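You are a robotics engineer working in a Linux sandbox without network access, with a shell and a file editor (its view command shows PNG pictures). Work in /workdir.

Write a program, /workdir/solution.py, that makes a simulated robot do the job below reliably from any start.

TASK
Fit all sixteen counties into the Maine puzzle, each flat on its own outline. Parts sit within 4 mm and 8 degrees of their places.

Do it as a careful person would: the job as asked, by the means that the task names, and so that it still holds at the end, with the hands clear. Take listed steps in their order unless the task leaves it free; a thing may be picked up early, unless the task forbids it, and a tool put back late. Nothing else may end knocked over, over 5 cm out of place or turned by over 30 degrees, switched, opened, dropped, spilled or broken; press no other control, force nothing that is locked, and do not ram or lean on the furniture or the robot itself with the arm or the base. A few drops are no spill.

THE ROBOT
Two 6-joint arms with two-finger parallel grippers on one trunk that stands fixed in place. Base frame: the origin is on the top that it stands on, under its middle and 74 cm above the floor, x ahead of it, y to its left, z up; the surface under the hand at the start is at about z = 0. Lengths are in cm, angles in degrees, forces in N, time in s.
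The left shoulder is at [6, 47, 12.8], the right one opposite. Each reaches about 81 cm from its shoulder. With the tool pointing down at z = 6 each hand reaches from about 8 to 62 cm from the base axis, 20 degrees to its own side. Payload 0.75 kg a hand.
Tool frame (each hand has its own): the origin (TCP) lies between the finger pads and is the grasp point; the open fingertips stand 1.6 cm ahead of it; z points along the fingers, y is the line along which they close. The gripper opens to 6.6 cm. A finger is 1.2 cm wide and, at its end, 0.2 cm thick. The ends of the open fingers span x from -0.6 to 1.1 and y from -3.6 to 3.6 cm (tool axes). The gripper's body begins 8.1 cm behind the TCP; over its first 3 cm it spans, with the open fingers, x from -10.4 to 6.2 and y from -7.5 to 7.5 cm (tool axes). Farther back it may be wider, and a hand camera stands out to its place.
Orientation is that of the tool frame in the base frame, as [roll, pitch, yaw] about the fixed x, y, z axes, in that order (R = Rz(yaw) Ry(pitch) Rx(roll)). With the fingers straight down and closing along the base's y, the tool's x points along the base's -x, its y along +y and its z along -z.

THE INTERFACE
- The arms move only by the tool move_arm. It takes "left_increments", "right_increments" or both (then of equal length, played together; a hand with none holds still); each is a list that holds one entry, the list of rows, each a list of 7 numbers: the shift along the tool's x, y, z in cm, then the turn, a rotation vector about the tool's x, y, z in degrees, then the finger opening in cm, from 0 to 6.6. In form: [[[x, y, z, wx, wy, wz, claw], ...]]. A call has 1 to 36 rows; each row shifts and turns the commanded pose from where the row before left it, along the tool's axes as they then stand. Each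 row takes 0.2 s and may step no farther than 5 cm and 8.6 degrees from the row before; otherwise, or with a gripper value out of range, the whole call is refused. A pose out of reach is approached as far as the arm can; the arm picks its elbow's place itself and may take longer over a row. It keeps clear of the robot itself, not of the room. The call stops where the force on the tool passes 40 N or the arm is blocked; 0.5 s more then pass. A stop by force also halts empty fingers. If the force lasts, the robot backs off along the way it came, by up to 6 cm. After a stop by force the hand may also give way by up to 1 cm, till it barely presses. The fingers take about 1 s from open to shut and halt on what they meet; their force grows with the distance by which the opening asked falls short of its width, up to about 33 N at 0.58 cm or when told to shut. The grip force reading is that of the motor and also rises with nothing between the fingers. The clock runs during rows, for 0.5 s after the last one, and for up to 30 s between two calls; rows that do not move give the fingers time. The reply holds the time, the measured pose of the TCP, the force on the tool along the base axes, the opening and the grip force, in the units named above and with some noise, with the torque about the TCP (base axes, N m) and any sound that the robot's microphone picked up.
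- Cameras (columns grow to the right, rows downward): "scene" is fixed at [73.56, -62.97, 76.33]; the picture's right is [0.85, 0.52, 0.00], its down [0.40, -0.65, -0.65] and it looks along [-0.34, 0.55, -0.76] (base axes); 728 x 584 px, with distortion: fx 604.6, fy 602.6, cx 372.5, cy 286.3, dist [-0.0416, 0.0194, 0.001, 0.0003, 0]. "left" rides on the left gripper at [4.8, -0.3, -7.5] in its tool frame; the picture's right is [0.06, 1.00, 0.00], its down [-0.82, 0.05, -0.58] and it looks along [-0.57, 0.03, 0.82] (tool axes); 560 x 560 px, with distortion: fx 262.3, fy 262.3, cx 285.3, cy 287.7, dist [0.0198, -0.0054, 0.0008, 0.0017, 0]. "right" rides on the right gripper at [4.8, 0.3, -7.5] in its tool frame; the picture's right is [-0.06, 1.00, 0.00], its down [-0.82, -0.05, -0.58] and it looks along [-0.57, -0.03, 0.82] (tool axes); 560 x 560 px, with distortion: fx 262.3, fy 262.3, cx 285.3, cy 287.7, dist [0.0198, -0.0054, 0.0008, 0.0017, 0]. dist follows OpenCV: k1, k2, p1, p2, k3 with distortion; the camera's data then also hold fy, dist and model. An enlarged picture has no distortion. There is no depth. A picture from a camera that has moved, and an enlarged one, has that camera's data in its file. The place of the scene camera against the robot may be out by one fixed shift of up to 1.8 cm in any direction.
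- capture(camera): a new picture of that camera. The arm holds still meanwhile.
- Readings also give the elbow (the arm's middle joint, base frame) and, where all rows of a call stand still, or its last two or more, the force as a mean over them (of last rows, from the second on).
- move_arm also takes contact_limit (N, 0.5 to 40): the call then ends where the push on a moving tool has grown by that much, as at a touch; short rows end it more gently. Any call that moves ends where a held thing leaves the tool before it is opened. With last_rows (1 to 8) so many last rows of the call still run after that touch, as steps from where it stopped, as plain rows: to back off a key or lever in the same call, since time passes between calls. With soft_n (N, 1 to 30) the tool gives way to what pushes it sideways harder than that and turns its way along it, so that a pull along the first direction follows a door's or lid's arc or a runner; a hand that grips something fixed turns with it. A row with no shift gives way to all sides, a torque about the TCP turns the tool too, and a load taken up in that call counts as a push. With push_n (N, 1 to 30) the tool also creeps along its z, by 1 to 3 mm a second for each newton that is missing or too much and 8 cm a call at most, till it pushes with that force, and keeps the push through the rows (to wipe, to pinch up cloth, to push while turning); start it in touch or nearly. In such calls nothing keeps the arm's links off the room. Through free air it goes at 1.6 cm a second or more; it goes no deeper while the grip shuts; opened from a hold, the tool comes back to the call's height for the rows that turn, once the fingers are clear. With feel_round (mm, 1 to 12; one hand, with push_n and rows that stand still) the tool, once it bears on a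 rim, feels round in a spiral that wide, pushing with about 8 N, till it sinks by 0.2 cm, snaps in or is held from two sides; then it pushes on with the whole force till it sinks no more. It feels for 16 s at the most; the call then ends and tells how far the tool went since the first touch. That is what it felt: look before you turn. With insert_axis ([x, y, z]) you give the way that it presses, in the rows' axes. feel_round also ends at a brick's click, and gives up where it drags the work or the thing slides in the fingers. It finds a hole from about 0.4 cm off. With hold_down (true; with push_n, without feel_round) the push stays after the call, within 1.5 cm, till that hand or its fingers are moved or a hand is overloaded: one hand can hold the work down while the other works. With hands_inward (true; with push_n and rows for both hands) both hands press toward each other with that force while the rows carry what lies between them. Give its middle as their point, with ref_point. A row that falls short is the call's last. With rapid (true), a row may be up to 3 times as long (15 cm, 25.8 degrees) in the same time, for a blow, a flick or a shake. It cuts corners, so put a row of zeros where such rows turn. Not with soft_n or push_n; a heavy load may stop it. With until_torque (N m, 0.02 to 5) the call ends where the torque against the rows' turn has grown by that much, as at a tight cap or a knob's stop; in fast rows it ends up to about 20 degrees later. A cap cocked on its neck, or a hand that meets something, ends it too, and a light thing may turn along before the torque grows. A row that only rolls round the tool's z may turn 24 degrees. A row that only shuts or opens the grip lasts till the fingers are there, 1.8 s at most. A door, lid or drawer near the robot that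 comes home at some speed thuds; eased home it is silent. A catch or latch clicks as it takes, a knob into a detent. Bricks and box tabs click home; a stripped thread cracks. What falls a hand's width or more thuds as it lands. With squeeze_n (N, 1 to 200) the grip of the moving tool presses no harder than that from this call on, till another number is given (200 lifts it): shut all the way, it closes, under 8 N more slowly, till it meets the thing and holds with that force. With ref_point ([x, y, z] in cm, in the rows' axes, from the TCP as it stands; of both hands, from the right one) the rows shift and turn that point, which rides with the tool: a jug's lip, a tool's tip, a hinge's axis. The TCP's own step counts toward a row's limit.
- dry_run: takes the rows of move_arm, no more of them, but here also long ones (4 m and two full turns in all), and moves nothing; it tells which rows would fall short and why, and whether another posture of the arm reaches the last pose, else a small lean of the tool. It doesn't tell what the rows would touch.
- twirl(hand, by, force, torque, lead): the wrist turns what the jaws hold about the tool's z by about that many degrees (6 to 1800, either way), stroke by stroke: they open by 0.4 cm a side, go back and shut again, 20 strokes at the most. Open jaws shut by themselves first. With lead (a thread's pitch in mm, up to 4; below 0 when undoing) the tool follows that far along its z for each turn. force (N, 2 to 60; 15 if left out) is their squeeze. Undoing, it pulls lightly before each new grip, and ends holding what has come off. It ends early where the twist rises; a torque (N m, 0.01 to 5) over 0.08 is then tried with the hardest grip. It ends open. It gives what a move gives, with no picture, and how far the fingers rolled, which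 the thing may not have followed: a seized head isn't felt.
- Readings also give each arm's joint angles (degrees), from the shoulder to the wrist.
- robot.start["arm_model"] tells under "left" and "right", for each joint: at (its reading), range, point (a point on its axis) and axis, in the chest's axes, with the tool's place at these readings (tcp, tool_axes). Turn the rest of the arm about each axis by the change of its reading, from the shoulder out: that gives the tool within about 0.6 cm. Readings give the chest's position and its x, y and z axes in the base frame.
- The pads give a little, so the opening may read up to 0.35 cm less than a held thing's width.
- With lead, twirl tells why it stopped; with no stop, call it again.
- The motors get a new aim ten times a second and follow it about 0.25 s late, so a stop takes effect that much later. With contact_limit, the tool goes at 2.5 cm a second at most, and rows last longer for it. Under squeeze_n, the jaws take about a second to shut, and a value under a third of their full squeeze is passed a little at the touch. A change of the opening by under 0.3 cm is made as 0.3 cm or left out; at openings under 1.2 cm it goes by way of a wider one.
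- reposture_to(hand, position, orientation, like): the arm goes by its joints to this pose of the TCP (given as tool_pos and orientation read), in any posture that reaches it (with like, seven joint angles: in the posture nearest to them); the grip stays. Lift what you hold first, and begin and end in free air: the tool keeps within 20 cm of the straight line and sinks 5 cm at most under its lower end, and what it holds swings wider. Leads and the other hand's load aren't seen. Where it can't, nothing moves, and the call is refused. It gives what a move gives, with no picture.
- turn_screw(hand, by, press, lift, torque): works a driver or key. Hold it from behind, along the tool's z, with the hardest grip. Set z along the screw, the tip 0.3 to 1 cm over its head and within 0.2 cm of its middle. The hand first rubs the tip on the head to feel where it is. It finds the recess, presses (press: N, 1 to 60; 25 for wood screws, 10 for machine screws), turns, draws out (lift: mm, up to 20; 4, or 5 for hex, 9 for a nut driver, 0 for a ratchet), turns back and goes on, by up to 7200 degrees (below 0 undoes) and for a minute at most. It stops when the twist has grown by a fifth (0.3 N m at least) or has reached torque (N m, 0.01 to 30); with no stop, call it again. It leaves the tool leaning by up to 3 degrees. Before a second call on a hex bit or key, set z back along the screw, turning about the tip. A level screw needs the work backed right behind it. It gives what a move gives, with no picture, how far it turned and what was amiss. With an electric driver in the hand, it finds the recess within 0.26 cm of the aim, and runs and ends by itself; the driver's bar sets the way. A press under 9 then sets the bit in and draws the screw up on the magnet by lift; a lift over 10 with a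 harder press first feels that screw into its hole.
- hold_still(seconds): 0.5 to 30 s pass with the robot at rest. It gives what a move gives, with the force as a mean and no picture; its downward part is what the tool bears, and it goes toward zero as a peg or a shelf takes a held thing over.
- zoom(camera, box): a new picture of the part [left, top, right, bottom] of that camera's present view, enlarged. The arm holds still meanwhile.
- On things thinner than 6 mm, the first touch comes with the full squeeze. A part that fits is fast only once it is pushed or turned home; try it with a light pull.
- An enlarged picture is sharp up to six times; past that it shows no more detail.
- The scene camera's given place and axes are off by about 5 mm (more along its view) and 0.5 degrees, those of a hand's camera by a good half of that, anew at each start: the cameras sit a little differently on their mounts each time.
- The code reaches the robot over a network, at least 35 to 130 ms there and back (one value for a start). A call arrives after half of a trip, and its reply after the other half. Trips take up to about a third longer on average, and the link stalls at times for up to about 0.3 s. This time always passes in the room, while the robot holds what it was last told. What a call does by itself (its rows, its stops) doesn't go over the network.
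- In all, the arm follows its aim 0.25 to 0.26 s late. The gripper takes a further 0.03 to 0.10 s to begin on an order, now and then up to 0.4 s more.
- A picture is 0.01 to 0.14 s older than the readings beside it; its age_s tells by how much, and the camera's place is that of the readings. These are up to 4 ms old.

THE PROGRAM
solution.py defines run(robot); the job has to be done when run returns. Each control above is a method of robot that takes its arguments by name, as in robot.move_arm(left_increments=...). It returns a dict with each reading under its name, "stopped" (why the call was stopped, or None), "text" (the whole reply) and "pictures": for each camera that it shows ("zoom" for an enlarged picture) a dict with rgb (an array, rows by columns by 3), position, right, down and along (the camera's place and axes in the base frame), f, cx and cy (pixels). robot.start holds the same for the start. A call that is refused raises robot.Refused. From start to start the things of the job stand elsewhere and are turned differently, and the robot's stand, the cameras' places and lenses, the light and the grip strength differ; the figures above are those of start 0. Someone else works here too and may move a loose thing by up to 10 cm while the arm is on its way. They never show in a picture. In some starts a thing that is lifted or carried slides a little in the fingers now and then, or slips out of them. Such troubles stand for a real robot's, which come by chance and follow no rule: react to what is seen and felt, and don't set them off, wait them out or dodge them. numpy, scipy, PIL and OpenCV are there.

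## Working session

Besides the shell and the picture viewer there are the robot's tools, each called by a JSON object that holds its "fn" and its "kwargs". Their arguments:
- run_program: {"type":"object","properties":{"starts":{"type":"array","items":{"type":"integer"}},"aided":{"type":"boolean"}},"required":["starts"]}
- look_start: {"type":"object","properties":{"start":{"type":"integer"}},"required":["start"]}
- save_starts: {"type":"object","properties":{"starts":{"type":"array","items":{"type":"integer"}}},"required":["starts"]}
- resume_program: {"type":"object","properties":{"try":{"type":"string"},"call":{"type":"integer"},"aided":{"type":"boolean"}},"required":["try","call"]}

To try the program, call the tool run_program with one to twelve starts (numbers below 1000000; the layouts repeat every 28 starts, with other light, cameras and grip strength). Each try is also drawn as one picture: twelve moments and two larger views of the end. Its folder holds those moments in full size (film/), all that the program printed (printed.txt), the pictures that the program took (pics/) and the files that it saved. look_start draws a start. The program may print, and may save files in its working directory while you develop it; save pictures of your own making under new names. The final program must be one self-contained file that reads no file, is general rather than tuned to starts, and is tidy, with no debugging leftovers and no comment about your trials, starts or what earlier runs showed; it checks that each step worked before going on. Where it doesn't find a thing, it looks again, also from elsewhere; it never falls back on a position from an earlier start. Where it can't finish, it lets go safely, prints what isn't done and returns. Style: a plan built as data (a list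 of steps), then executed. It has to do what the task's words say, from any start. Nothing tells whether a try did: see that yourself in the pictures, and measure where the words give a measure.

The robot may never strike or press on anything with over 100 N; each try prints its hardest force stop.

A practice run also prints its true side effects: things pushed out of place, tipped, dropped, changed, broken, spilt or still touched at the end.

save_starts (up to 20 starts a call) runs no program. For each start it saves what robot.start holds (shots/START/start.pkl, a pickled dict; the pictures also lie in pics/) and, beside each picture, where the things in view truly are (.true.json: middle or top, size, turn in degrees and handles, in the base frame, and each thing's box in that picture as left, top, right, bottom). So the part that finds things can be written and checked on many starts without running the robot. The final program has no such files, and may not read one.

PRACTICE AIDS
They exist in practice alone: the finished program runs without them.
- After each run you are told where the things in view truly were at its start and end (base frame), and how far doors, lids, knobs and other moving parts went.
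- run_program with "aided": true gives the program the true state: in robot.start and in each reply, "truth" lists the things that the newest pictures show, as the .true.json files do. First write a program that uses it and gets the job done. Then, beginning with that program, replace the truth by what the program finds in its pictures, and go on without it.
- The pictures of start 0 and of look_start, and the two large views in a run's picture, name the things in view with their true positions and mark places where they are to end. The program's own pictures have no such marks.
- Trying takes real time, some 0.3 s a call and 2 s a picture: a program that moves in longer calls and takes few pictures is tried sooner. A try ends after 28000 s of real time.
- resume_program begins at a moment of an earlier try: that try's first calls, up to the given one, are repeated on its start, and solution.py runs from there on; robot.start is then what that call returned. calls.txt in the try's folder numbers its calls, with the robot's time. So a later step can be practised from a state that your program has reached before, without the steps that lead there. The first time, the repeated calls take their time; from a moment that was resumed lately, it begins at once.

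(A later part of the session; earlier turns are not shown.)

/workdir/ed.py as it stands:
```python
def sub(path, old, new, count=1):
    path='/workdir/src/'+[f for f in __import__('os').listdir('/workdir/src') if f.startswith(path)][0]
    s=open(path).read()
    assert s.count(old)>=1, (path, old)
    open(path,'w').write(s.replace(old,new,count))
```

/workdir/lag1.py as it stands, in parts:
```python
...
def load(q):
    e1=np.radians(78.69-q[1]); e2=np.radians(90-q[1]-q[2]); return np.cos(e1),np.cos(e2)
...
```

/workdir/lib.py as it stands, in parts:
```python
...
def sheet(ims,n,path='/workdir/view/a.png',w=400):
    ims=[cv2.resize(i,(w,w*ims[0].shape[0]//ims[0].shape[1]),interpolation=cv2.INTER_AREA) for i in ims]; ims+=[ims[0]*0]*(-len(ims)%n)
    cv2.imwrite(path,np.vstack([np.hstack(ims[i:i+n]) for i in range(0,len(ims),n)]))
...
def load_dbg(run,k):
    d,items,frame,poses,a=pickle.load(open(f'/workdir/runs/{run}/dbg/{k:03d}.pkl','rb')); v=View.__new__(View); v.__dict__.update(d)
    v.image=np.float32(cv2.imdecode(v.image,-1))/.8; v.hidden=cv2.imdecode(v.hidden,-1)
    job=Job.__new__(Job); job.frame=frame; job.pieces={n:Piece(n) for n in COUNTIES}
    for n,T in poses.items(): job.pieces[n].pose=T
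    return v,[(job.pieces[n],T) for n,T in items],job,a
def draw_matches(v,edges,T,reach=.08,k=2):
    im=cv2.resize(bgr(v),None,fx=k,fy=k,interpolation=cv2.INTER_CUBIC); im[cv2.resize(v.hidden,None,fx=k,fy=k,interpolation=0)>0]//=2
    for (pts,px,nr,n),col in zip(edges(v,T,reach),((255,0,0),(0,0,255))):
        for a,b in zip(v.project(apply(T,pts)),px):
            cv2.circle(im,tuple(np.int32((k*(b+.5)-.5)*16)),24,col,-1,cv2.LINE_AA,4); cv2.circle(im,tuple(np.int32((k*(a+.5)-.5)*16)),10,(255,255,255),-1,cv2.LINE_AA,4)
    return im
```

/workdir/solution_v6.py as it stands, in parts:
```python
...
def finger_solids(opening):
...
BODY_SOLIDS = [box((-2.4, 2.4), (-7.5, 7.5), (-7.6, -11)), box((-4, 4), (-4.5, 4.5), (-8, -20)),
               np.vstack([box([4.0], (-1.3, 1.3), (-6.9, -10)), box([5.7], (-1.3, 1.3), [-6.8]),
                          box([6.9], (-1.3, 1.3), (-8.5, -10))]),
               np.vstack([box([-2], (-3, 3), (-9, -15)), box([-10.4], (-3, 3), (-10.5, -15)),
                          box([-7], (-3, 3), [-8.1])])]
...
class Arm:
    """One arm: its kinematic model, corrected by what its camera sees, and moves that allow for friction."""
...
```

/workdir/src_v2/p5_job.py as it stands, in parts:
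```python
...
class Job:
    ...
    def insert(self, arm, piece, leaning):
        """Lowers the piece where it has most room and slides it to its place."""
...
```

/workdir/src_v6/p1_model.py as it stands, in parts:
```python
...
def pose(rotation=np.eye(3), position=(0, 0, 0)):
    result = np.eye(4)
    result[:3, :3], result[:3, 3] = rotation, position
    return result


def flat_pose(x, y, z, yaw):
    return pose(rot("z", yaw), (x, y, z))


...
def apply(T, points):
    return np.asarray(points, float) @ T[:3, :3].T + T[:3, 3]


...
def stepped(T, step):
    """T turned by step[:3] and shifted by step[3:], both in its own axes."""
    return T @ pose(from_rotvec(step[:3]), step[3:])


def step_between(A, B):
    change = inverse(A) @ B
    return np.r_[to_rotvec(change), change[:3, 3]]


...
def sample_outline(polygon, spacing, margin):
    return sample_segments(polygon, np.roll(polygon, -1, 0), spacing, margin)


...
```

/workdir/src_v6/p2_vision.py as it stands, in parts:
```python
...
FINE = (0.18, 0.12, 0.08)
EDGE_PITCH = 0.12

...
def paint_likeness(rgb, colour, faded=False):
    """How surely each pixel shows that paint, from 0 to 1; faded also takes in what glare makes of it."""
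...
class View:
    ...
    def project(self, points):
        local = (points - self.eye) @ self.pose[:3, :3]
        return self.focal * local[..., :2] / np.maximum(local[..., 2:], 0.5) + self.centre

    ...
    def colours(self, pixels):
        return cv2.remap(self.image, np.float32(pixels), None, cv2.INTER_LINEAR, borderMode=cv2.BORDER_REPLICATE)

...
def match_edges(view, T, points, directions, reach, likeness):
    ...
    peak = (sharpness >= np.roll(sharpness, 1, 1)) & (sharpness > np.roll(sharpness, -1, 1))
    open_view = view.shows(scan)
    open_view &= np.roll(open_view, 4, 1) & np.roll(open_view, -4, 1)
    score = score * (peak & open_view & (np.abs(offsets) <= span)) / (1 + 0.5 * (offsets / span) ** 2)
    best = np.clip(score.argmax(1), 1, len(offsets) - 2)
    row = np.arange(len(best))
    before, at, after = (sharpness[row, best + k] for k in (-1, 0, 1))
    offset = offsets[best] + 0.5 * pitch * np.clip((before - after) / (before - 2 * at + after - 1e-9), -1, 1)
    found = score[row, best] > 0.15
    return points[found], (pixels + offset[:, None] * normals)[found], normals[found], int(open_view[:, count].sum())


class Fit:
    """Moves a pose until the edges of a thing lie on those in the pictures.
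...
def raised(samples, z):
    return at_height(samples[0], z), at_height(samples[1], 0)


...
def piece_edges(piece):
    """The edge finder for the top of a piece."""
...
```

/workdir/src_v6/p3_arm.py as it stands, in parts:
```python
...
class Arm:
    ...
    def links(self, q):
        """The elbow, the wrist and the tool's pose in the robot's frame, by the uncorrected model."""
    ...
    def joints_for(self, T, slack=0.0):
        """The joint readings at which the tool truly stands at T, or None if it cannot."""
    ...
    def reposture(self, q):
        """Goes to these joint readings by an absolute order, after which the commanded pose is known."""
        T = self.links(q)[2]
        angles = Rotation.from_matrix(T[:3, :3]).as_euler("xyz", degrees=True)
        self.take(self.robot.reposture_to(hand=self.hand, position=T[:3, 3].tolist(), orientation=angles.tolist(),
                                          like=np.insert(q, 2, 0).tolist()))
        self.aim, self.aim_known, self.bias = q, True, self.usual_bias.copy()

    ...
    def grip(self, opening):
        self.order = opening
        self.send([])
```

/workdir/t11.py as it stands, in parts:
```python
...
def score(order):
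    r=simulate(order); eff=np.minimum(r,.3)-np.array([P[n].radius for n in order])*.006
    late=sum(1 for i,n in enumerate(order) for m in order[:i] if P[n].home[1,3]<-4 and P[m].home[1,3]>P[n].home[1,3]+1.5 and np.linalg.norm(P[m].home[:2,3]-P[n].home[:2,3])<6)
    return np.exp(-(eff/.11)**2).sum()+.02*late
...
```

```bash
cd /workdir && cat > t59.py <<'EOF'
from lib import *
for s in range(28):
    f=glob.glob(f'shots/{s}/*scene*.true.json') or glob.glob(f'shots/{s}/pics/*scene*.true.json')
    T=json.load(open(f[0])); T=T if isinstance(T,list) else T.get('things',T)
    if isinstance(T,dict): T=[dict(v,name=k) for k,v in T.items()]
    out=[]
    for t in T:
        c=np.array(t['centre'][:2]); d=min(np.linalg.norm(c-[6,47]),np.linalg.norm(c-[6,-47]))
        if d<24: out.append(f"{t['name'][:4]}{c.round(1)} {d:.1f}")
    print(s,[t['centre'][:2] for t in T if 'frame' in t['name']],out)
EOF
python t59.py; grep -n "=====" runs/029_start1021/log.txt | grep Hanc | head -3; awk -F'[][]' '$2>=462 && $2<=484' runs/029_start1021/log.txt | cut -c1-200
```

```text
0 [[43.4, 2.9]] ['oxfo[27.2 35.8] 24.0']
1 [[39.5, 7.0]] ['hanc[29.  42.5] 23.4', 'wald[21.5 39.2] 17.4']
2 [[49.5, 7.0]] []
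3 [[44.5, 2.0]] ['wald[16.5 30.6] 19.5']
4 [[49.5, 7.0]] ['wald[18.9 42.1] 13.8']
5 [[49.4, -2.3]] ['oxfo[17.1 33.7] 17.3']
6 [[49.9, 7.9]] ['wald[29.5 46. ] 23.5']
7 [[44.5, 2.0]] ['wald[17.8 30.6] 20.2']
8 [[35.2, 2.8]] ['wash[ 18.1 -35.5] 16.7', 'hanc[14.8 32.3] 17.1']
9 [[48.5, 7.3]] ['wald[28.7 40. ] 23.8']
10 [[39.5, -3.0]] ['wash[ 21.7 -40.8] 16.9']
11 [[49.5, 7.0]] []
12 [[34.5, 2.0]] ['oxfo[17.4 27.1] 22.9', 'hanc[23.4 39.2] 19.1', 'saga[ 23.7 -38.2] 19.8']
13 [[49.5, 7.0]] ['hanc[19.7 39.3] 15.7']
14 [[49.5, 7.0]] []
15 [[44.5, 2.0]] []
16 [[49.1, 1.5]] []
17 [[49.5, 7.0]] []
18 [[49.5, 7.0]] ['wald[22.1 43.1] 16.6']
19 [[49.9, 7.5]] []
20 [[49.8, -3.7]] []
21 [[48.9, 6.4]] []
22 [[46.7, 7.9]] ['pisc[ 18.3 -28.2] 22.5', 'hanc[27.  39.6] 22.3']
23 [[43.4, 2.5]] []
24 [[33.7, 2.2]] ['wash[  9.1 -25.8] 21.4', 'oxfo[14.6 27.5] 21.3', 'hanc[23.4 34.8] 21.3', 'saga[ 21.2 -37.9] 17.7']
25 [[50.1, 2.2]] ['wald[19.7 38.1] 16.3']
26 [[39.8, 1.4]] ['hanc[27.3 36.9] 23.6', 'wald[14.6 34.9] 14.8']
27 [[49.5, 7.0]] []
530:[465] ===== Hancock left lean 20 cost 1.1 False 
554:[488] ===== Hancock left lean 20 cost 1.1 False 
581:[511] ===== Hancock left lean 20 cost 1.1 False 
[464] frame 208 1.0 [-0. 0. -0.] 
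[465] camera 167 0.88 [-0.02 -0.  0.01 0.  0.01 0. ] elbow 61 
[465] piece 2 296 1.0 vs goal [0.23 0.12 0.01 0.01 0.01 0.02] change [ 0.02 0.09 0.07 0.  -0.  -0.02]  <135>
[465]  <136>
[465] STEP fit Washington True 654 
[465] ===== Hancock left lean 20 cost 1.1 False 
[469] identify Hancock left (120, 0.98, array([32.86, 29.96,  0.19, 79.91,  0.39]))  <137>
[470]    e [-0.54 -0.35 0.21 -0.01 -0.22 -0.95] 
[471]    e [-0.43 -0.37 0.49 0.03 -0.25 -0.81] 
[472]    e [ 0.31 0.61 -0.13 -0.21 0.01 -0.56] 
[473]    e [ 0.06 0.88 -0.77 -0.16 0.07 -0.43] 
[474] resight Hancock 111 1.0 [ 0.05 -0.06 -0.05 0.04 0.02 -0.01]  <138>
[475] BIAS [ 0.16 3.8  2.52 -1.93 -5.6  3. ] [ 49.51 -21.55 151.3 -19.29 62.46 -52.28] 
[475]    e [-0.44 -0.  -0.32 0.21 -0.25 -1.85] 
[476] BIAS [-0.11 3.31 2.44 -1.91 -5.5  2.53] [ 49.23 -21.48 151.32 -18.76 62.91 -53.12] 
[476]    e [-0.26 0.84 -0.27 -0.07 -0.12 -1.81] 
[477] BIAS [-0.11 3.31 2.38 -1.65 -5.55 1.99] [ 49.23 -21.48 151.32 -18.76 62.91 -53.12] 
[477]    e [-0.26 0.84 -0.27 -0.07 -0.12 -1.81] 
[478] BIAS [-0.11 3.31 2.38 -1.65 -5.55 1.99] [ 49.23 -21.48 151.32 -18.76 62.91 -53.12] 
[478]    e [-0.26 0.84 -0.27 -0.07 -0.12 -1.81] 
[479] BIAS [-0.11 3.31 2.38 -1.65 -5.55 1.99] [ 49.23 -21.48 151.32 -18.76 62.91 -53.12] 
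[479]    e [-0.26 0.84 -0.27 -0.07 -0.12 -1.81] 
[480] BIAS [-0.11 3.31 2.38 -1.65 -5.55 1.99] [ 49.23 -21.48 151.32 -18.76 62.91 -53.12] 
[480] at grasp [-0.26 0.84 -0.27 -0.07 -0.12 -1.81] 
[481] width 0.0 
[481] SETBACK fit Hancock the fingers missed the knob of Hancock 
[483] BIAS [ 0.49 2.29 3.08 -1.28 -5.17 1.92] [ 48.59 -26.82 146.3 -16.62 72.46 -56.95] 
```

```bash
cd /workdir && awk -F'[][]' '$2>=636 && $2<=700' runs/029_start1012/log.txt | cut -c1-200; sed -n '470,478p' runs/029_start1021/calls.txt | cut -c1-400
```

```text
[636] review York 0.93 True True [-0.38 -0.02 -0.06] 
[637] review Oxford 0.97 True True [ 0.01 -0.09 0.03] 
[638] review Cumberland 1.0 True True [ 0.33 -0.1 -0.08] 
[639] review Sagadahoc 1.0 True True [-0.13 -0.02 -0.06] 
[640] review Lincoln 0.99 True True [-0.22 -0.1 -0.1 ] 
[641] review Knox 0.97 True True [-0.02 -0.14 -0.06] 
[642] review Androscoggin 1.01 True True [-0.24 -0.09 -0.06] 
[643] review Aroostook 0.99 True True [-0.28 0.05 0.06] 
[644] review Washington 1.0 True True [ 0.06 0.08 -0.01] 
[645] review Hancock 0.97 True True [-0.84 0.03 -0.04] 
[646] review Penobscot 1.0 True True [0.74 0.11 0.05] 
[647] review Piscataquis 1.0 True True [0.08 0.12 0.11] 
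[648] review Somerset 0.99 True True [0.34 0.11 0.15] 
[648] STEP review True 934 
[648] STEP fit York True 934 
[648] STEP fit Oxford True 934 
[648] STEP fit Cumberland True 934 
[648] STEP fit Sagadahoc True 934 
[648] STEP fit Lincoln True 934 
[648] STEP fit Knox True 934 
[648] STEP fit Androscoggin True 934 
[648] STEP fit Aroostook True 934 
[648] STEP fit Washington True 934 
[648] STEP fit Hancock True 934 
[648] STEP fit Penobscot True 934 
[648] STEP fit Piscataquis True 934 
[648] STEP fit Somerset True 934 
[648] ===== Waldo left lean 42 cost 3.8 False 
[650] STOP move_arm stopped in row 18 (left hand): the arm was blocked (arm near the robot's body); the commanded pose is now the measured one 
[650] SETBACK fit Waldo stopped in row 18 (left hand): the arm was blocked (arm near the robot's body); the commanded pose is now the measured one 
[650] ===== Waldo left lean 42 cost 3.8 False 
[654] identify Waldo left (70, 1.0, array([ 34.98,  30.57,   0.02, -50.89,   0.17]))  <185>
[656]    e [ 1.6  3.08 4.48 -0.52 0.72 -0.62] 
[657]    e [ 1.31 3.14 4.27 -0.45 0.64 -0.52] 
[658]    e [ 1.2  3.01 4.5 -0.41 0.55 -0.56] 
[659]    e [ 1.06 2.9  4.63 -0.36 0.46 -0.58] 
[661] resight Waldo 70 1.0 [ 0.17 -0.25 0.07 0.01 0.02 0.01]  <186>
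[663]    e [ 1.36 2.63 4.07 -0.44 0.64 -0.53] 
[664]    e [-0.02 1.21 5.17 -0.02 0.22 -0.54] 
[665]    e [ 0.4  1.9  4.79 -0.25 0.45 -0.36] 
[666]    e [ 0.4  1.9  4.71 -0.26 0.46 -0.37] 
[667]    e [ 0.48 1.87 4.62 -0.21 0.52 -0.36] 
[668] at grasp [ 0.48 1.87 4.62 -0.21 0.52 -0.36] 
[669] width 0.92 
[670] BIAS [-5.09 2.34 0.64 2.81 -0.72 0.12] [ 34.45 48.01 48.57 31.88 69.03 108.37] 
[671] resight Waldo 36 1.0 [-0.12 0.1  0.37 0.  0.03 0.04]  <187>
[672] track 163 1.0 [-0. 0. -0.] 
[673]    e [ 2.64 0.97 4.46 3.08 -2.1 -1.99] 
[674]    e [ 1.67 2.27 3.73 2.62 -2.31 -1.55] 
[675]    e [ 2.5  2.31 3.65 2.57 -2.  -1.56] 
[676]    e [ 2.5  2.31 3.65 2.57 -2.  -1.56] 
[678] frame 15 1.0 [-0.02 0.03 0. ] 
[678]       flat Oxford 18 0.95 [ 0.18 0.01 -0.11] [ 0.19 -0.03 -0.02] 
[678]       flat Penobscot 49 0.96 [ 0.78 0.08 -0.01] [1.53 0.13 0.06] 
[678]       flat Piscataquis 1 1.0 [ 0.07 0.05 -0. ] [0.15 0.11 0. ] 
[679] camera 805 0.93 [ 0.08 -0.07 -0.11 0.03 0.04 0.06] elbow 49 
[679] piece 2 34 1.0 vs goal [-2.65 -2.14 -3.51 -2.54 2.17 2.75] change [-0.1  0.09 0.04 -0.01 -0.  -0. ]  <188>
[679]  <189>
[679] way in [-0.05 -0.05] 0.11 
[679]    e [ 2.65 2.14 3.51 2.55 -1.99 -1.94] 
[680]    e [ 1.91 1.87 3.92 2.71 -2.26 -1.52] 
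[681]    e [ 1.59 0.77 4.1  2.96 -2.28 -1.53] 
[682]    e [ 1.8  0.56 4.08 2.99 -2.17 -1.56] 
[683]    e [ 1.59 1.27 3.79 2.73 -2.18 -1.34] 
[684]    e [ 1.58 0.75 4.29 2.9 -2.23 -1.3 ] 
[685]    e [ 1.49 0.71 4.23 2.9 -2.25 -1.29] 
[686]    e [ 1.49 0.71 4.23 2.9 -2.25 -1.29] 
[687]    e [ 1.49 0.71 4.23 2.9 -2.25 -1.29] 
[688]    e [ 1.49 0.71 4.23 2.9 -2.25 -1.29] 
[689] hover [ 1.49 0.71 4.23 2.9 -2.25 -1.29] 
[690] lowered [ 1.35 2.48 3.57 2.35 -2.07 -1.02] 
[691] lowered [ 0.74 0.96 4.04 2.92 -2.34 -1.15] 
[692] lowered [ 0.74 0.96 4.04 2.92 -2.34 -1.15] 
[693] lowered [ 0.74 0.96 4.04 2.92 -2.34 -1.15] 
[694] frame 20 1.0 [-0.07 0.03 0.01] 
[694]       flat Oxford 19 1.0 [ 0.27 -0.01 -0.11] [ 0.28 -0.04 -0.03] 
[694]       flat Penobscot 14 0.93 [-0.24 -0.07 -0.02] [1.29 0.06 0.04] 
[695] camera 737 0.93 [ 0.03 0.01 -0.01 -0.02 0.03 -0. ] elbow 49 
[695] piece 2 33 0.97 vs goal [-0.62 -1.13 -3.95 -2.82 2.48 1.12] change [ 0.11 -0.2  0.07 -0.02 -0.  -0.06]  <190>
[695]  <191>
[696] lowered [ 0.62 1.13 3.95 2.92 -2.32 -1.1 ] 
[697] lowered [ 0.62 1.13 3.95 2.92 -2.32 -1.1 ] 
[698] lowered [ 0.62 1.13 3.95 2.92 -2.32 -1.1 ] 
[699] lowered [ 0.62 1.13 3.95 2.92 -2.32 -1.1 ] 
[700] frame 21 1.0 [-0.08 0.03 0.01] 
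[700]       flat Oxford 19 1.0 [ 0.19 -0.  -0.11] [ 0.2 -0.03 -0.02] 
[700]       flat Penobscot 14 1.0 [-0.25 -0.08 -0.02] [1.27 0.05 0.04] 
470 663.4 s move_arm
471 664.2 s move_arm
472 665.2 s move_arm
473 666.2 s move_arm
474 666.2 s zoom
475 667.3 s move_arm
476 668.3 s move_arm
477 669.3 s move_arm
478 670.3 s move_arm
```

```bash
cd /workdir && awk -F'[][]' '($2>=570 && $2<=645) || ($2>=774 && $2<=795)' runs/029_start1020/log.txt | grep -v "   e \[" | cut -c1-180 | head -90; grep -n "identify Kenn" runs/029_start1020/log.txt | head -3
```

```text
[572] frame 148 1.0 [-0. 0. -0.] 
[573] camera 472 0.94 [-0.14 -0.18 0.01 0.06 -0.02 -0. ] elbow 76 
[573] piece 2 168 0.92 vs goal [-0.54 -1.78 0.28 -0.  -0.  -0.05] change [-0.79 -0.18 -0.4  0.01 0.  -0.12]  <185>
[573]  <186>
[573] STEP fit Hancock True 786 
[573] ===== Penobscot left lean 10 cost 0.6 False 
[577] identify Penobscot left (179, 1.0, array([22.09, -1.68,  0.72, 67.13,  0.68]))  <187>
[579] resight Penobscot 169 0.99 [ 0.34 -0.61 0.01 -0.  -0.03 -0. ]  <188>
[580] at grasp [-0.02 -0.3  0.06 0.02 -0.05 0.04] 
[581] width 0.95 
[583] resight Penobscot 62 0.58 [ 0.35 1.03 1.1 -0.04 0.03 -0.15]  <189>
[584] track 307 1.0 [ 0.  -0.02 0.02] 
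[586] frame 162 1.0 [ 0.  0.01 -0.01] 
[586]       flat Oxford 166 0.93 [-0.01 -0.01 -0.05] [-0.1 -0.06 -0.01] 
[587] camera 334 0.95 [-0.07 0.02 -0.1  0.01 -0.03 0.01] elbow 81 
[587] piece 2 138 0.58 vs goal [-0.87 -0.71 -0.61 -0.24 -0.09 1.5 ] change [-0.93 -0.63 -0.69 0.02 -0.  0.08]  <190>
[587] piece 2 138 0.58 vs goal [-0.87 -0.71 -0.61 -0.24 -0.09 1.5 ] change [-0.93 -0.63 -0.69 0.02 -0.  0.08]  <191>
[587] piece 1 45 0.42 vs goal [-0.47 -0.44 -0.59 -0.24 -0.09 1.5 ] change [-0.53 -0.36 -0.66 0.01 -0.01 0.08]  <192>
[587] piece 1 45 0.42 vs goal [-0.47 -0.44 -0.59 -0.24 -0.09 1.5 ] change [-0.53 -0.37 -0.66 0.01 -0.01 0.08]  <193>
[587]  <194>
[587] SETBACK fit Penobscot Penobscot is not where it should be 
[589] resight Penobscot 104 0.96 [-0.39 0.67 -0.71 0.03 -0.02 0.06]  <195>
[593] ===== Penobscot left lean 10 cost 0.6 False 
[597] identify Penobscot left (176, 0.98, array([ 27.09,  -0.05,   0.73, 150.08,   0.31]))  <196>
[599] resight Penobscot 165 0.97 [ 0.1  0.34 0.04 0.02 0.01 -0. ]  <197>
[600] at grasp [-0.18 0.02 0.15 0.04 -0.05 0.06] 
[601] width 0.95 
[603] resight Penobscot 62 0.57 [-0.65 1.16 0.91 -0.01 -0.  -0.22]  <198>
[604] track 309 1.0 [-0.  -0.01 0.01] 
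[606] frame 163 1.0 [ 0.  0.01 -0.01] 
[607] camera 333 0.94 [-0.23 0.  0.04 -0.01 -0.06 -0.04] elbow 81 
[607] piece 2 142 0.59 vs goal [ 0.36 -2.17 -0.6 -0.23 -0.05 1.56] change [ 0.17 -2.19 -0.56 0.  -0.01 0.13]  <199>
[607] piece 2 142 0.59 vs goal [ 0.36 -2.18 -0.6 -0.23 -0.05 1.56] change [ 0.18 -2.19 -0.56 0.  -0.01 0.13]  <200>
[607] piece 1 54 0.49 vs goal [-0.55 0.02 -0.71 -0.2 -0.06 1.42] change [-0.73 0.  -0.68 0.03 -0.02 -0.02]  <201>
[607] piece 1 54 0.49 vs goal [-0.55 0.02 -0.71 -0.2 -0.06 1.42] change [-0.74 0.01 -0.68 0.03 -0.02 -0.02]  <202>
[607]  <203>
[607] SETBACK fit Penobscot Penobscot is not where it should be 
[609] resight Penobscot 101 0.92 [ 0.32 -0.19 -0.65 0.02 -0.04 0.07]  <204>
[613] ===== Penobscot left lean 10 cost 0.6 False 
[617] identify Penobscot left (177, 1.0, array([ 27.02,  -0.05,   0.75, 150.29,   0.28]))  <205>
[619] resight Penobscot 163 0.96 [-0.12 0.66 0.09 0.01 -0.03 -0.05]  <206>
[620] at grasp [-0.12 0.05 0.09 0.  -0.1 -0.03] 
[621] width 0.95 
[623] resight Penobscot 61 0.55 [ 0.27 2.39 0.21 0.02 0.01 -0.17]  <207>
[624] track 310 1.0 [-0.  -0.01 0.01] 
[626] frame 170 1.0 [ 0.01 0.01 -0.01] 
[627] camera 311 0.91 [-0.05 0.03 -0.12 0.01 -0.03 0. ] elbow 80 
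[627] piece 2 157 0.64 vs goal [-0.2 -3.95 0.08 -0.11 0.03 1.33] change [-0.48 -3.45 0.16 -0.01 -0.  0.08]  <208>
[627]  <209>
[627] way in [-0.2 -0. ] 0.15 
[629] hover [-0.27 -0.33 0.17 0.  0.03 -0.04] 
[630] lowered [-0.34 -0.05 -0.17 0.08 0.13 -0.02] 
[631] frame 148 1.0 [-0.01 0.  0. ] 
[632] camera 289 0.92 [-0.16 -0.02 0.13 -0.03 -0.02 -0. ] elbow 84 
[632] piece 2 132 0.55 vs goal [ 0.33 -0.08 -0.21 -0.26 -0.14 0.12] change [-0.17 -0.09 -0.25 -0.01 -0.  0. ]  <210>
[632] piece 2 132 0.55 vs goal [ 0.33 -0.08 -0.21 -0.26 -0.14 0.12] change [-0.17 -0.09 -0.25 -0.01 -0.  0. ]  <211>
[632] piece 1 45 0.41 vs goal [ 0.67 0.29 -0.15 -0.26 -0.14 0.12] change [ 0.17 0.28 -0.19 -0.01 -0.  0.01]  <212>
[632] piece 1 45 0.41 vs goal [ 0.67 0.29 -0.15 -0.26 -0.14 0.12] change [ 0.17 0.28 -0.19 -0.01 -0.  0.01]  <213>
[632]  <214>
[632] SETBACK fit Penobscot Penobscot is not where it should be 
[634] ===== Penobscot left lean 10 cost 0.6 False 
[638] frame 150 1.0 [ 0. -0. -0.] 
[639] camera 419 0.89 [-0.08 0.05 0.1 -0.04 -0.02 -0.03] elbow 81 
[639] piece 2 201 0.59 vs goal [-0.07 -0.52 -0.16 -0.24 -0.16 -0.01] change [-0.57 -0.52 -0.2  0.02 -0.02 -0.12]  <215>
[639] piece 2 201 0.59 vs goal [-0.07 -0.51 -0.16 -0.24 -0.16 -0.01] change [-0.57 -0.52 -0.2  0.02 -0.02 -0.12]  <216>
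[639] piece 1 94 0.55 vs goal [ 0.04 0.48 -0.  -0.23 -0.14 -0. ] change [-0.46 0.47 -0.04 0.02 -0.  -0.11]  <217>
[639] piece 1 94 0.55 vs goal [ 0.05 0.48 0.  -0.23 -0.14 -0. ] change [-0.45 0.47 -0.04 0.02 -0.  -0.11]  <218>
[639]  <219>
[640] identify Penobscot left (97, 0.56, array([1.81, 0.87, 1.34, 0.09, 0.16]))  <220>
[640]    loose 97 0.56 [1.8 0.87 1.34 0.11 0.57] 
[640]    askew (99, 0.57, array([1.8 , 0.87, 1.36, 0.07, 0.55])) 
[642] frame 150 1.0 [-0. 0. 0.] 
[643] camera 402 0.93 [-0.05 0.01 0.07 -0.02 0.01 0.07] elbow 82 
[643] piece 2 197 0.59 vs goal [-0.13 -0.45 -0.18 -0.24 -0.16 -0.01] change [-0.25 -1.01 -0.18 -0.01 -0.02 -0. ]  <221>
[643] piece 2 197 0.59 vs goal [-0.13 -0.45 -0.18 -0.24 -0.16 -0.01] change [-0.25 -1.01 -0.18 -0.01 -0.02 -0. ]  <222>
[643] piece 1 93 0.55 vs goal [ 0.15 0.57 0.03 -0.23 -0.14 -0. ] change [ 0.03 0.01 0.03 -0.  0.  0. ]  <223>
[643] piece 1 93 0.55 vs goal [ 0.16 0.57 0.03 -0.23 -0.14 -0. ] change [0.04 0.01 0.03 0.  0.  0. ]  <224>
[643]  <225>
[644] resight Penobscot 92 0.54 [-0.06 -0.06 -0.07 -0.01 -0.01 0.02]  <226>
[644] SETBACK fit Penobscot Penobscot is not seen between the fingers 
[644] STEP fit Penobscot False 883 
[644] ===== Piscataquis right lean 10 cost 0.6 False 
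[775] frame 18 1.0 [-0.01 0.02 -0.02] 
[775]       flat Penobscot 21 1.0 [0.31 0.03 0.06] [0.49 0.07 0.04] 
[776] camera 779 0.91 [ 0.09 -0.1  0.01 0.04 0.03 0.02] elbow 61 
[776] piece 2 116 0.95 vs goal [ 0.27 -2.24 -0.16 -0.01 -0.03 0.04] change [-0.42 -0.89 0.22 0.02 -0.02 -0.08]  <270>
[776]  <271>
[776] STEP fit Waldo True 1037 
[776] ===== Kennebec right lean 10 cost 0.9 False 
[780] identify Kennebec right (39, 0.43, array([-40.74, -15.72,   0.51, 178.44,   0.2 ]))  <272>
54:[77] identify Kennebec scene (99, 1.0, array([-40.89, -15.7 ,   0.47, 175.22,   0.95]))  <11>
1014:[780] identify Kennebec right (39, 0.43, array([-40.74, -15.72,   0.51, 178.44,   0.2 ]))  <272>
1019:[784] identify Kennebec scene (99, 1.0, array([-40.89, -15.7 ,   0.48, 175.23,   0.93]))  <273>
```

```bash
cd /workdir && cat show2.py; python show2.py 3 520 029s1020:272 029s1020:189 029s1020:190 029s1020:194 029s1020:220 029s1020:187
```

```text
import sys,cv2,numpy as np,glob
n=int(sys.argv[1]); w=int(sys.argv[2]); ims=[]
for spec in sys.argv[3:]:
    run,i=spec.split(':'); 
    path=glob.glob(f'runs/{run.replace("s","_start")}/pics/{int(i[1:]):03d}_*.png')[0] if i[0]=='p' else f'runs/{run.replace("s","_start")}/dbg/{int(i):03d}.jpg'
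    im=cv2.imread(path); h=im.shape[0]*w//im.shape[1]; im=cv2.resize(im,(w,h),interpolation=cv2.INTER_AREA); im=np.pad(im,((0,w-h),(0,0),(0,0))); cv2.putText(im,spec,(4,16),0,.5,(0,255,255),2); ims.append(im)
ims+=[ims[0]*0]*(-len(ims)%n)
cv2.imwrite('view/a.png',np.vstack([np.hstack(ims[i:i+n]) for i in range(0,len(ims),n)]))
```

View /workdir/view/a.png

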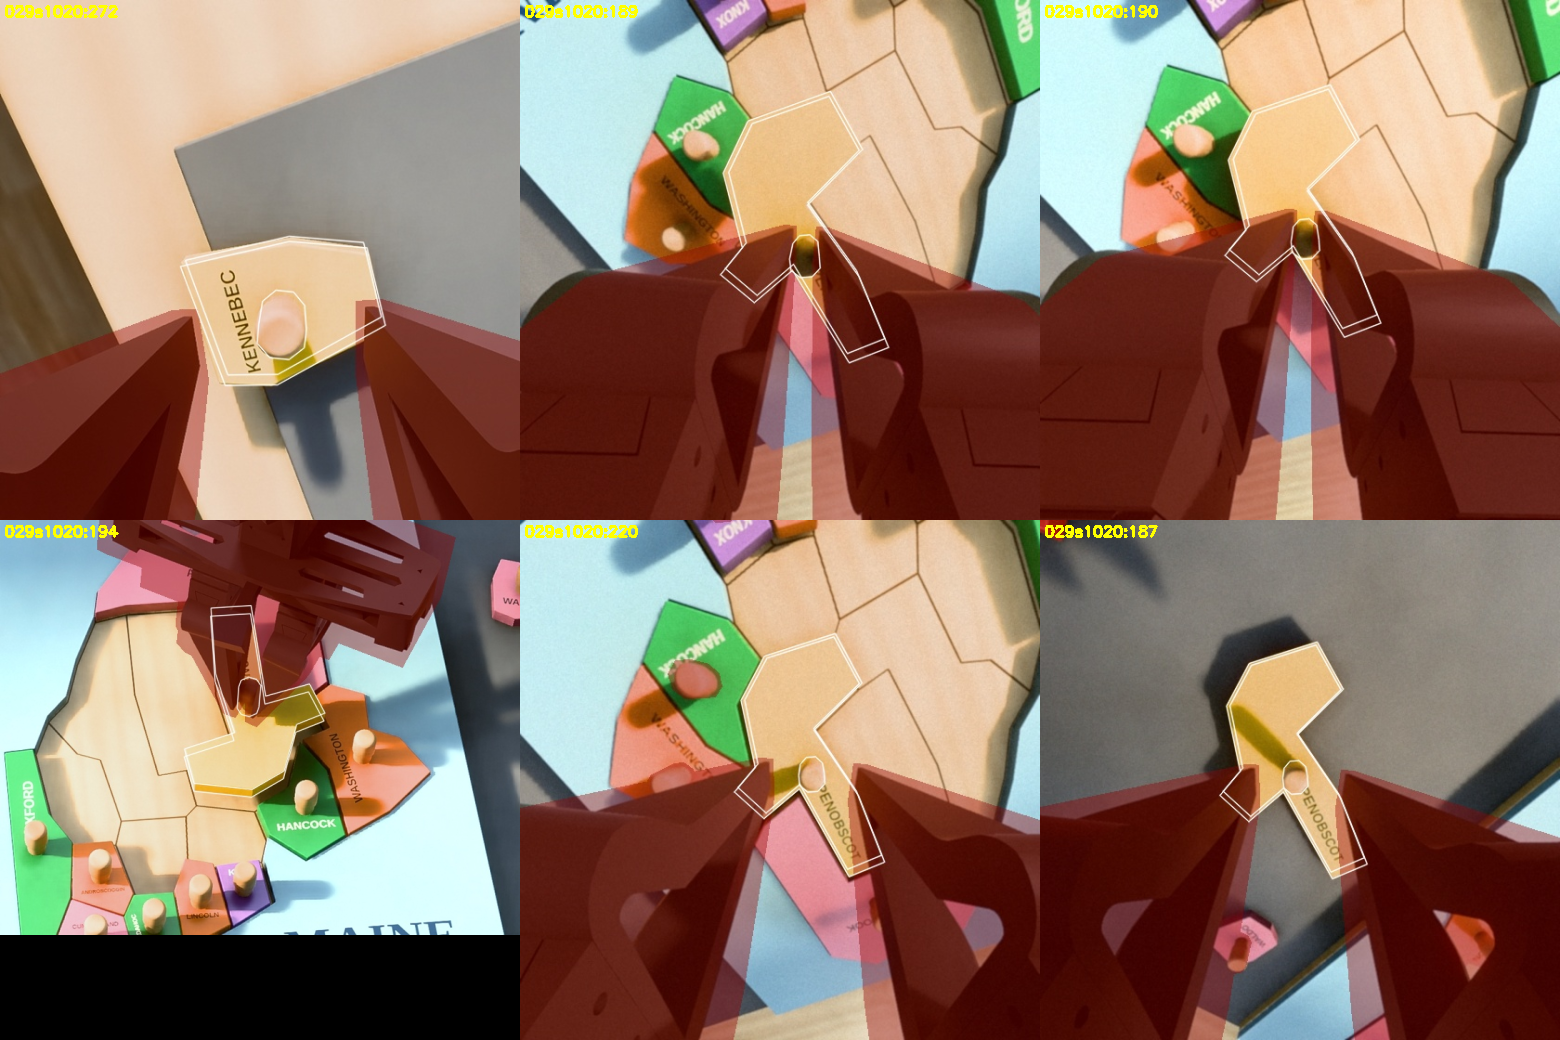

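```bash
cd /workdir && cat t58.py; sed -i 's/found = score\[row, best\] > 0.15/found = score[row, best] > FAINTEST_EDGE/; s/^EDGE_PITCH = 0.12/EDGE_PITCH = 0.12\nFAINTEST_EDGE = 0.15/' src/p2_vision.py && cat > t60.py <<'EOF'
import lib
from lib import *
for run,k in [('029_start1020',k) for k in (272,189,190,194,198,207,210,214,220,226)]:
    v,items,job,a=load_dbg(run,k); p,T=items[0]; out=[]
    for th in (0.15,0.08,0.04,0.02,0.01):
        lib.FAINTEST_EDGE=th
        f=Fit(piece_edges(p),[v],T,(1.5,1.5,5,.3,.3,.2),(0.3,)+FINE)
        wrong=[Fit(piece_edges(p),[v],stepped(T,[0,0,a,x,y,0]),(1.5,1.5,5,.3,.3,.2),(0.3,)+FINE).share for a,x,y in ((40,0,0),(90,0,0),(180,0,0),(-60,0,0),(0,1.5,0),(0,0,1.5),(0,-1.5,0),(0,-4,0),(0,4,0),(0,0,-4))]
        out.append(f"{f.share:.2f}/{max(wrong):.2f} {step_between(T,f.pose)[2]:.1f}")
    print(k,p.name,' | '.join(out))
EOF
python t60.py
```

```text
# replay logged hand-camera identify views with the present code
from lib import *
import re,sys,types
out=[]
for d in sorted(glob.glob('runs/02[56]*'))[int(sys.argv[1])::2]:
    L=open(d+'/log.txt').read().splitlines()
    for i,l in enumerate(L):
        m=re.match(r'\[\d+\] identify (\w+) (left|right) \((\d+), ([\d.]+), array\(\[(.*)\]\)\).*<(\d+)>',l)
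        if not m or not any('=====' in x for x in L[i-3:i]): continue
        old=np.array(m[5].split(','),float); v,items,job,a=load_dbg(d[5:],int(m[6])); p,T=items[0]
        if p.pose is None or float(m[4])>.97 and old[4]<2 and i%4: continue
        for o in job.pieces.values(): o.found=o.pose is not None
        job.scene=None; job.arms={}; job.look=lambda c,pts=None:v; job.view_of=lambda p,v,T:v
        import lib; got=[]; R=lib.recognise
        def rec(*a):
            f=R(*a); got.append(f); return f
        lib.recognise=rec; ok=job.identify(p,types.SimpleNamespace(name='h'),p.pose[:3,3]); lib.recognise=R
        new=brief(p.pose)
        if not ok or np.abs((new-old)/(.12,.12,.15,2,2)).max()>1 or new[4]>3: print(d[5:],m[6],p.name,m[4],old,'->',ok,[f and round(f.share,2) for f in got],new,flush=True)
        out.append(ok)
print(len(out),sum(out))
272 Kennebec 0.38/0.17 -2.9 | 0.40/0.20 -3.0 | 0.43/0.21 -3.3 | 0.44/0.27 -2.9 | 0.50/0.26 -3.1
189 Penobscot 0.64/0.07 -0.7 | 0.82/0.08 -0.7 | 0.93/0.10 -0.6 | 0.93/0.12 0.1 | 0.93/0.13 0.1
190 Penobscot 0.42/0.07 -0.1 | 0.45/0.09 -0.1 | 0.55/0.09 0.0 | 0.67/0.11 0.1 | 0.84/0.14 0.0
194 Penobscot 0.72/0.13 -0.1 | 0.72/0.14 -0.1 | 0.73/0.15 -0.0 | 0.75/0.14 0.1 | 0.91/0.16 0.2
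198 Penobscot 0.58/0.07 -0.9 | 0.66/0.07 -0.1 | 0.73/0.12 -0.1 | 0.88/0.15 0.0 | 0.92/0.16 0.1
207 Penobscot 0.55/0.07 0.0 | 0.64/0.07 0.1 | 0.73/0.08 0.2 | 0.85/0.10 0.3 | 0.98/0.13 0.4
210 Penobscot 0.41/0.10 -0.0 | 0.45/0.10 0.1 | 0.59/0.11 0.1 | 0.75/0.13 0.1 | 0.89/0.12 0.2
214 Penobscot 0.67/0.09 0.0 | 0.67/0.10 0.0 | 0.67/0.09 0.0 | 0.71/0.10 0.1 | 0.77/0.15 0.1
220 Penobscot 0.57/0.21 0.0 | 0.60/0.21 0.0 | 0.67/0.21 -0.2 | 0.76/0.22 -0.2 | 0.93/0.27 0.1
226 Penobscot 0.54/0.21 0.0 | 0.56/0.21 0.1 | 0.68/0.20 -0.2 | 0.80/0.22 -0.2 | 0.91/0.23 0.2
```

```bash
cd /workdir && cat > t61.py <<'EOF'
import lib
from lib import *
ims=[]
for run,k in [('029_start1020',k) for k in (272,190)]:
    v,items,job,a=load_dbg(run,k); p,T=items[0]; lib.FAINTEST_EDGE=.01
    f=Fit(piece_edges(p),[v],T,(1.5,1.5,5,.3,.3,.2),(0.3,)+FINE)
    im=draw_matches(v,piece_edges(p),f.pose,.08,3); c=np.int32(3*v.project(f.pose[:3,3])); ims.append(im[max(0,c[1]-520):,max(0,c[0]-400):][:800,:800])
    edge=raised(sample_outline(p.outline,.6,.1),THICKNESS); w=apply(f.pose,edge[0]); n=np.cross(edge[1]@f.pose[:3,:3].T,UP)
    for a,b in zip(v.colours(v.project(w-.12*n)[None])[0],v.colours(v.project(w+.12*n)[None])[0]):
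        if np.abs(a-b).max()<45 and a.min()>90: print(k,a.round(),b.round(),cv2.cvtColor(a[None,None],cv2.COLOR_RGB2HSV)[0,0].round(2),paint_likeness(a,'yellow',True))
sheet(ims,2,w=700)
EOF
python t61.py
```

```text
272 [237. 206. 168.] [207. 180. 143.] [ 33.24   0.29 236.95] 0.8098984
272 [237. 205. 167.] [199. 172. 133.] [ 32.45   0.29 236.95] 0.61335754
272 [236. 203. 163.] [213. 186. 149.] [ 32.67   0.31 236.32] 0.6672287
272 [237. 202. 160.] [211. 188. 152.] [ 32.44   0.33 237.48] 0.60935974
272 [237. 202. 160.] [211. 184. 144.] [ 32.42   0.32 237.07] 0.6047287
272 [238. 202. 160.] [217. 189. 150.] [ 32.77   0.33 237.5 ] 0.6928749
272 [238. 204. 159.] [237. 202. 163.] [ 34.06   0.33 237.5 ] 1.0
272 [237. 201. 157.] [231. 188. 145.] [ 32.81   0.34 237.46] 0.703125
272 [235. 198. 148.] [231. 188. 143.] [ 34.1    0.37 235.23] 1.0
272 [237. 201. 155.] [231. 189. 143.] [ 33.43   0.35 237.3 ] 0.85663986
272 [237. 204. 162.] [232. 192. 150.] [ 33.75   0.32 237.15] 0.9382324
272 [236. 204. 161.] [235. 201. 171.] [ 34.33   0.32 236.28] 1.0
190 [248. 193. 108.] [226. 181. 129.] [ 36.27   0.56 248.11] 1.0
190 [248. 200. 129.] [241. 196. 145.] [ 35.52   0.48 248.27] 1.0
190 [250. 203. 139.] [240. 184. 116.] [ 34.57   0.44 250.  ] 1.0
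190 [249. 205. 145.] [245. 196. 145.] [ 34.7    0.42 249.21] 1.0
190 [248. 205. 149.] [246. 197. 147.] [ 34.01   0.4  247.67] 1.0
190 [250. 213. 159.] [250. 205. 162.] [ 35.92   0.36 250.  ] 1.0
190 [247. 207. 158.] [247. 207. 166.] [ 33.02   0.36 247.25] 0.75548553
190 [250. 209. 159.] [249. 203. 160.] [ 32.97   0.36 249.8 ] 0.741436
190 [250. 211. 159.] [248. 203. 161.] [ 34.57   0.36 250.  ] 1.0
190 [249. 208. 157.] [250. 205. 160.] [ 33.5    0.37 249.18] 0.8750992
190 [250. 209. 157.] [249. 199. 147.] [ 33.44   0.37 249.94] 0.86019135
190 [248. 206. 152.] [250. 206. 164.] [ 33.63   0.39 247.82] 0.90797424
190 [250. 206. 152.] [247. 198. 143.] [ 33.06   0.39 250.  ] 0.76408386
```

View /workdir/view/a.png

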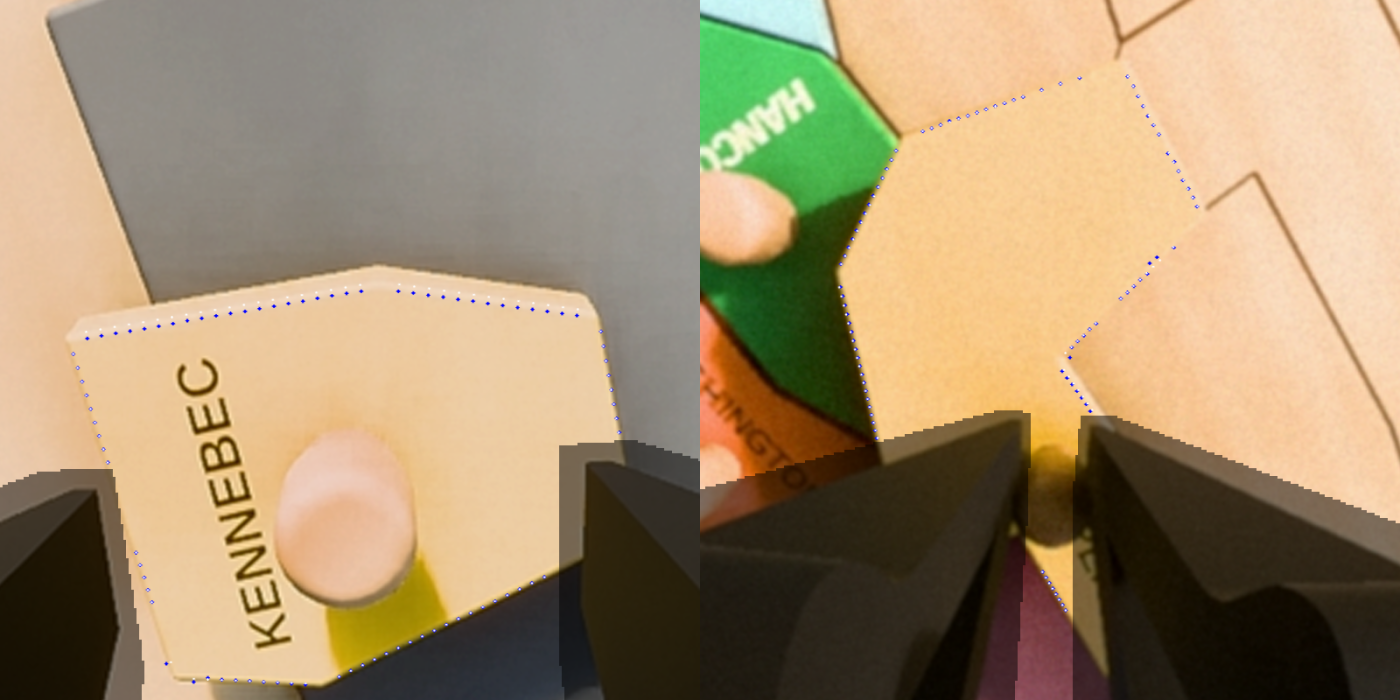

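```bash
cd /workdir && cat > /tmp/e.py <<'EOF'
from ed import sub
sub('p2','''EDGE_PITCH = 0.12
FAINTEST_EDGE = 0.15
''','''EDGE_PITCH = 0.12
CLEAR_EDGE, FAINT_EDGE = 0.15, 0.02
''')
sub('p2','''    found = score[row, best] > FAINTEST_EDGE
''','''    found = score[row, best] > (FAINT_EDGE if likeness and reach <= 0.2 else CLEAR_EDGE)
''')
sub('p2','6 * faded','FADE * faded')
sub('p2','WHITE = 350\n','WHITE = 350\nFADE = 9\n')
EOF
PYTHONPATH=. python /tmp/e.py; cat > solution.py <<'EOF'
import sys,pickle; sys.path.insert(0,'/workdir')
from lib import *
def run(robot):
    arm=Arm(robot,'left'); arm.reposture(PARKED); arm.grip(3.0); out=[]; rng=np.random.default_rng(0)
    q0=np.array([40,-10,110,0,75,0.]); arm.reposture(q0)
    while len(out)<700:
        r=rng.uniform(11,24); a=np.radians(rng.uniform(-80,10)); k=rng.integers(len(GRASPS))
        T=flat_pose(6+r*np.cos(a),47+r*np.sin(a),rng.uniform(-.7,1),0)@GRASPS[k]; q=arm.joints_for(T)
        if q is None: continue
        P=[arm.links(x)[2] for x in np.linspace(q0,q,9)]
        rows=[[*map(float,s[3:]),*map(float,s[:3]),3.0] for s in (step_between(x,y) for x,y in zip(P,P[1:]))]
        try: rep=robot.dry_run(left_increments=[rows])
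        except robot.Refused as e: rep={'text':'REFUSED '+str(e)}
        if len(out)<1: print({k:v for k,v in rep.items() if k!='pictures'})
        out.append((q,r,rep['text']))
    pickle.dump(out,open('dry.pkl','wb'))
EOF
```

```text
(no output)
```

{"fn": "run_program", "kwargs": {"starts": [1021]}}

```text
start 1021: the program ran to its end; ended at 65 s after 703 calls; force stops 0; side effects: none; picture: runs/030_start1021/film.png
truly, at the start (base frame, cm): puzzle frame middle [49.5, 7.0, 1.3], turned 90.0 degrees; aroostook piece middle [57.8, -22.0, 1.9], turned 76.0 degrees; somerset piece middle [48.3, 47.7, 1.9], turned -4.0 degrees; piscataquis piece middle [29.9, -24.4, 1.6], turned -169.0 degrees; penobscot piece middle [51.1, 27.9, 1.9], turned 114.0 degrees; washington piece middle [41.4, -22.6, 1.9], turned -145.0 degrees; oxford piece middle [42.0, 36.4, 1.9], turned 93.0 degrees; franklin piece middle [51.2, -34.2, 1.9], turned 123.0 degrees; hancock piece middle [19.7, 39.3, 1.3], turned 170.0 degrees; kennebec piece middle [60.7, -33.4, 1.9], turned 163.0 degrees; waldo piece middle [30.9, 29.5, 1.6], turned 133.0 degrees; cumberland piece middle [53.1, -10.8, 1.9], turned 92.0 degrees; york piece middle [63.7, 40.3, 1.9], turned -143.0 degrees; androscoggin piece middle [60.7, -10.4, 1.9], turned 122.0 degrees; lincoln piece middle [63.9, 27.6, 1.9], turned -147.0 degrees; sagadahoc piece middle [35.3, -35.9, 1.9], turned 126.0 degrees
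truly, at the end (base frame, cm): puzzle frame middle [49.5, 7.0, 1.3], turned 90.0 degrees; aroostook piece middle [57.8, -22.0, 1.9], turned 76.0 degrees; somerset piece middle [48.3, 47.7, 1.9], turned -4.0 degrees; piscataquis piece middle [29.9, -24.4, 1.6], turned -169.0 degrees; penobscot piece middle [51.1, 27.9, 1.9], turned 114.0 degrees; washington piece middle [41.4, -22.6, 1.9], turned -145.0 degrees; oxford piece middle [42.0, 36.4, 1.9], turned 93.0 degrees; franklin piece middle [51.2, -34.2, 1.9], turned 123.0 degrees; hancock piece middle [19.7, 39.3, 1.3], turned 170.0 degrees; kennebec piece middle [60.7, -33.4, 1.9], turned 163.0 degrees; waldo piece middle [30.9, 29.5, 1.6], turned 133.0 degrees; cumberland piece middle [53.1, -10.8, 1.9], turned 92.0 degrees; york piece middle [63.7, 40.3, 1.9], turned -143.0 degrees; androscoggin piece middle [60.7, -10.4, 1.9], turned 122.0 degrees; lincoln piece middle [63.9, 27.6, 1.9], turned -147.0 degrees; sagadahoc piece middle [35.3, -35.9, 1.9], turned 126.0 degrees
{'stopped': None, 'text': "left hand would fall short: row 7, 8 (row 7: the arm would meet the robot's body; short by 1.0 cm and 8.0 degrees; no clear posture reaches the last pose from here; it does with the tool turned by [-2.0, 12.0, 9.0] degrees about the base axes)", 'left hand would fall short': "row 7, 8 (row 7: the arm would meet the robot's body; short by 1.0 cm and 8.0 degrees; no clear posture reaches the last pose from here; it does with the tool turned by [-2.0, 12.0, 9.0] degrees about the base axes)"}
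```

```bash
cd /workdir && cp solution_v6.py solution.py; cat > t62.py <<'EOF'
from lib import *
import re,collections,types
D=pickle.load(open('runs/030_start1021/dry.pkl','rb'))
print(collections.Counter(re.sub(r'[-\d.,\[\] ]+',' ',t)[:110] for q,r,t in D).most_common(8))
st=pickle.load(open('shots/0/start.pkl','rb')); arm=Arm(types.SimpleNamespace(start=st),'left')
bad=np.array(['fall short' in t for q,r,t in D]); Q=np.array([d[0] for d in D]); R=np.array([d[1] for d in D])
for lo in range(11,24): m=(R>=lo)&(R<lo+1); print(lo,m.sum(),bad[m].sum())
def dense(s):
    return np.vstack([np.linspace(a,b,12) for a in s for b in s])
parts=[dense(s) for s in finger_solids(3.0)+BODY_SOLIDS]
F=[]
for q in Q:
    T=arm.links(q)[2]; f=[]
    for s in parts:
        P=apply(T,s); rr=np.linalg.norm(P[:,:2]-[6,47],axis=1); k=rr.argmin(); f.append((rr[k],P[k,2]))
    F.append(f)
F=np.array(F); pickle.dump((Q,R,bad),open('/tmp/dry.pkl','wb'))
im=np.full((700,1400,3),255,np.uint8)
for f,b,q in zip(F,bad,Q):
    k=f[:,0].argmin(); cv2.putText(im,str(k),(int(f[k,0]*28),int(690-f[k,1]*28)),0,.4,(0,0,255) if b else (0,150,0),1)
    cv2.putText(im,str(k),(700+int(f[k,0]*28),int(690-(q[2]-110)*10)),0,.4,(0,0,255) if b else (0,150,0),1)
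for x in range(0,25,5): cv2.line(im,(x*28,0),(x*28,700),(200,200,200)); cv2.line(im,(0,690-x*28),(700,690-x*28),(200,200,200)); cv2.line(im,(700+x*28,0),(700+x*28,700),(200,200,200))
cv2.imwrite('view/a.png',im)
EOF
python t62.py
```

```text
[('every row is in reach', 467), ("left hand would fall short: row (row : the arm would meet the robot's body; short by cm and degrees; no clear ", 233)]
11 41 40
12 50 42
13 49 31
14 54 33
15 56 23
16 58 19
17 56 13
18 58 8
19 67 8
20 51 5
21 51 4
22 64 5
23 45 2
```

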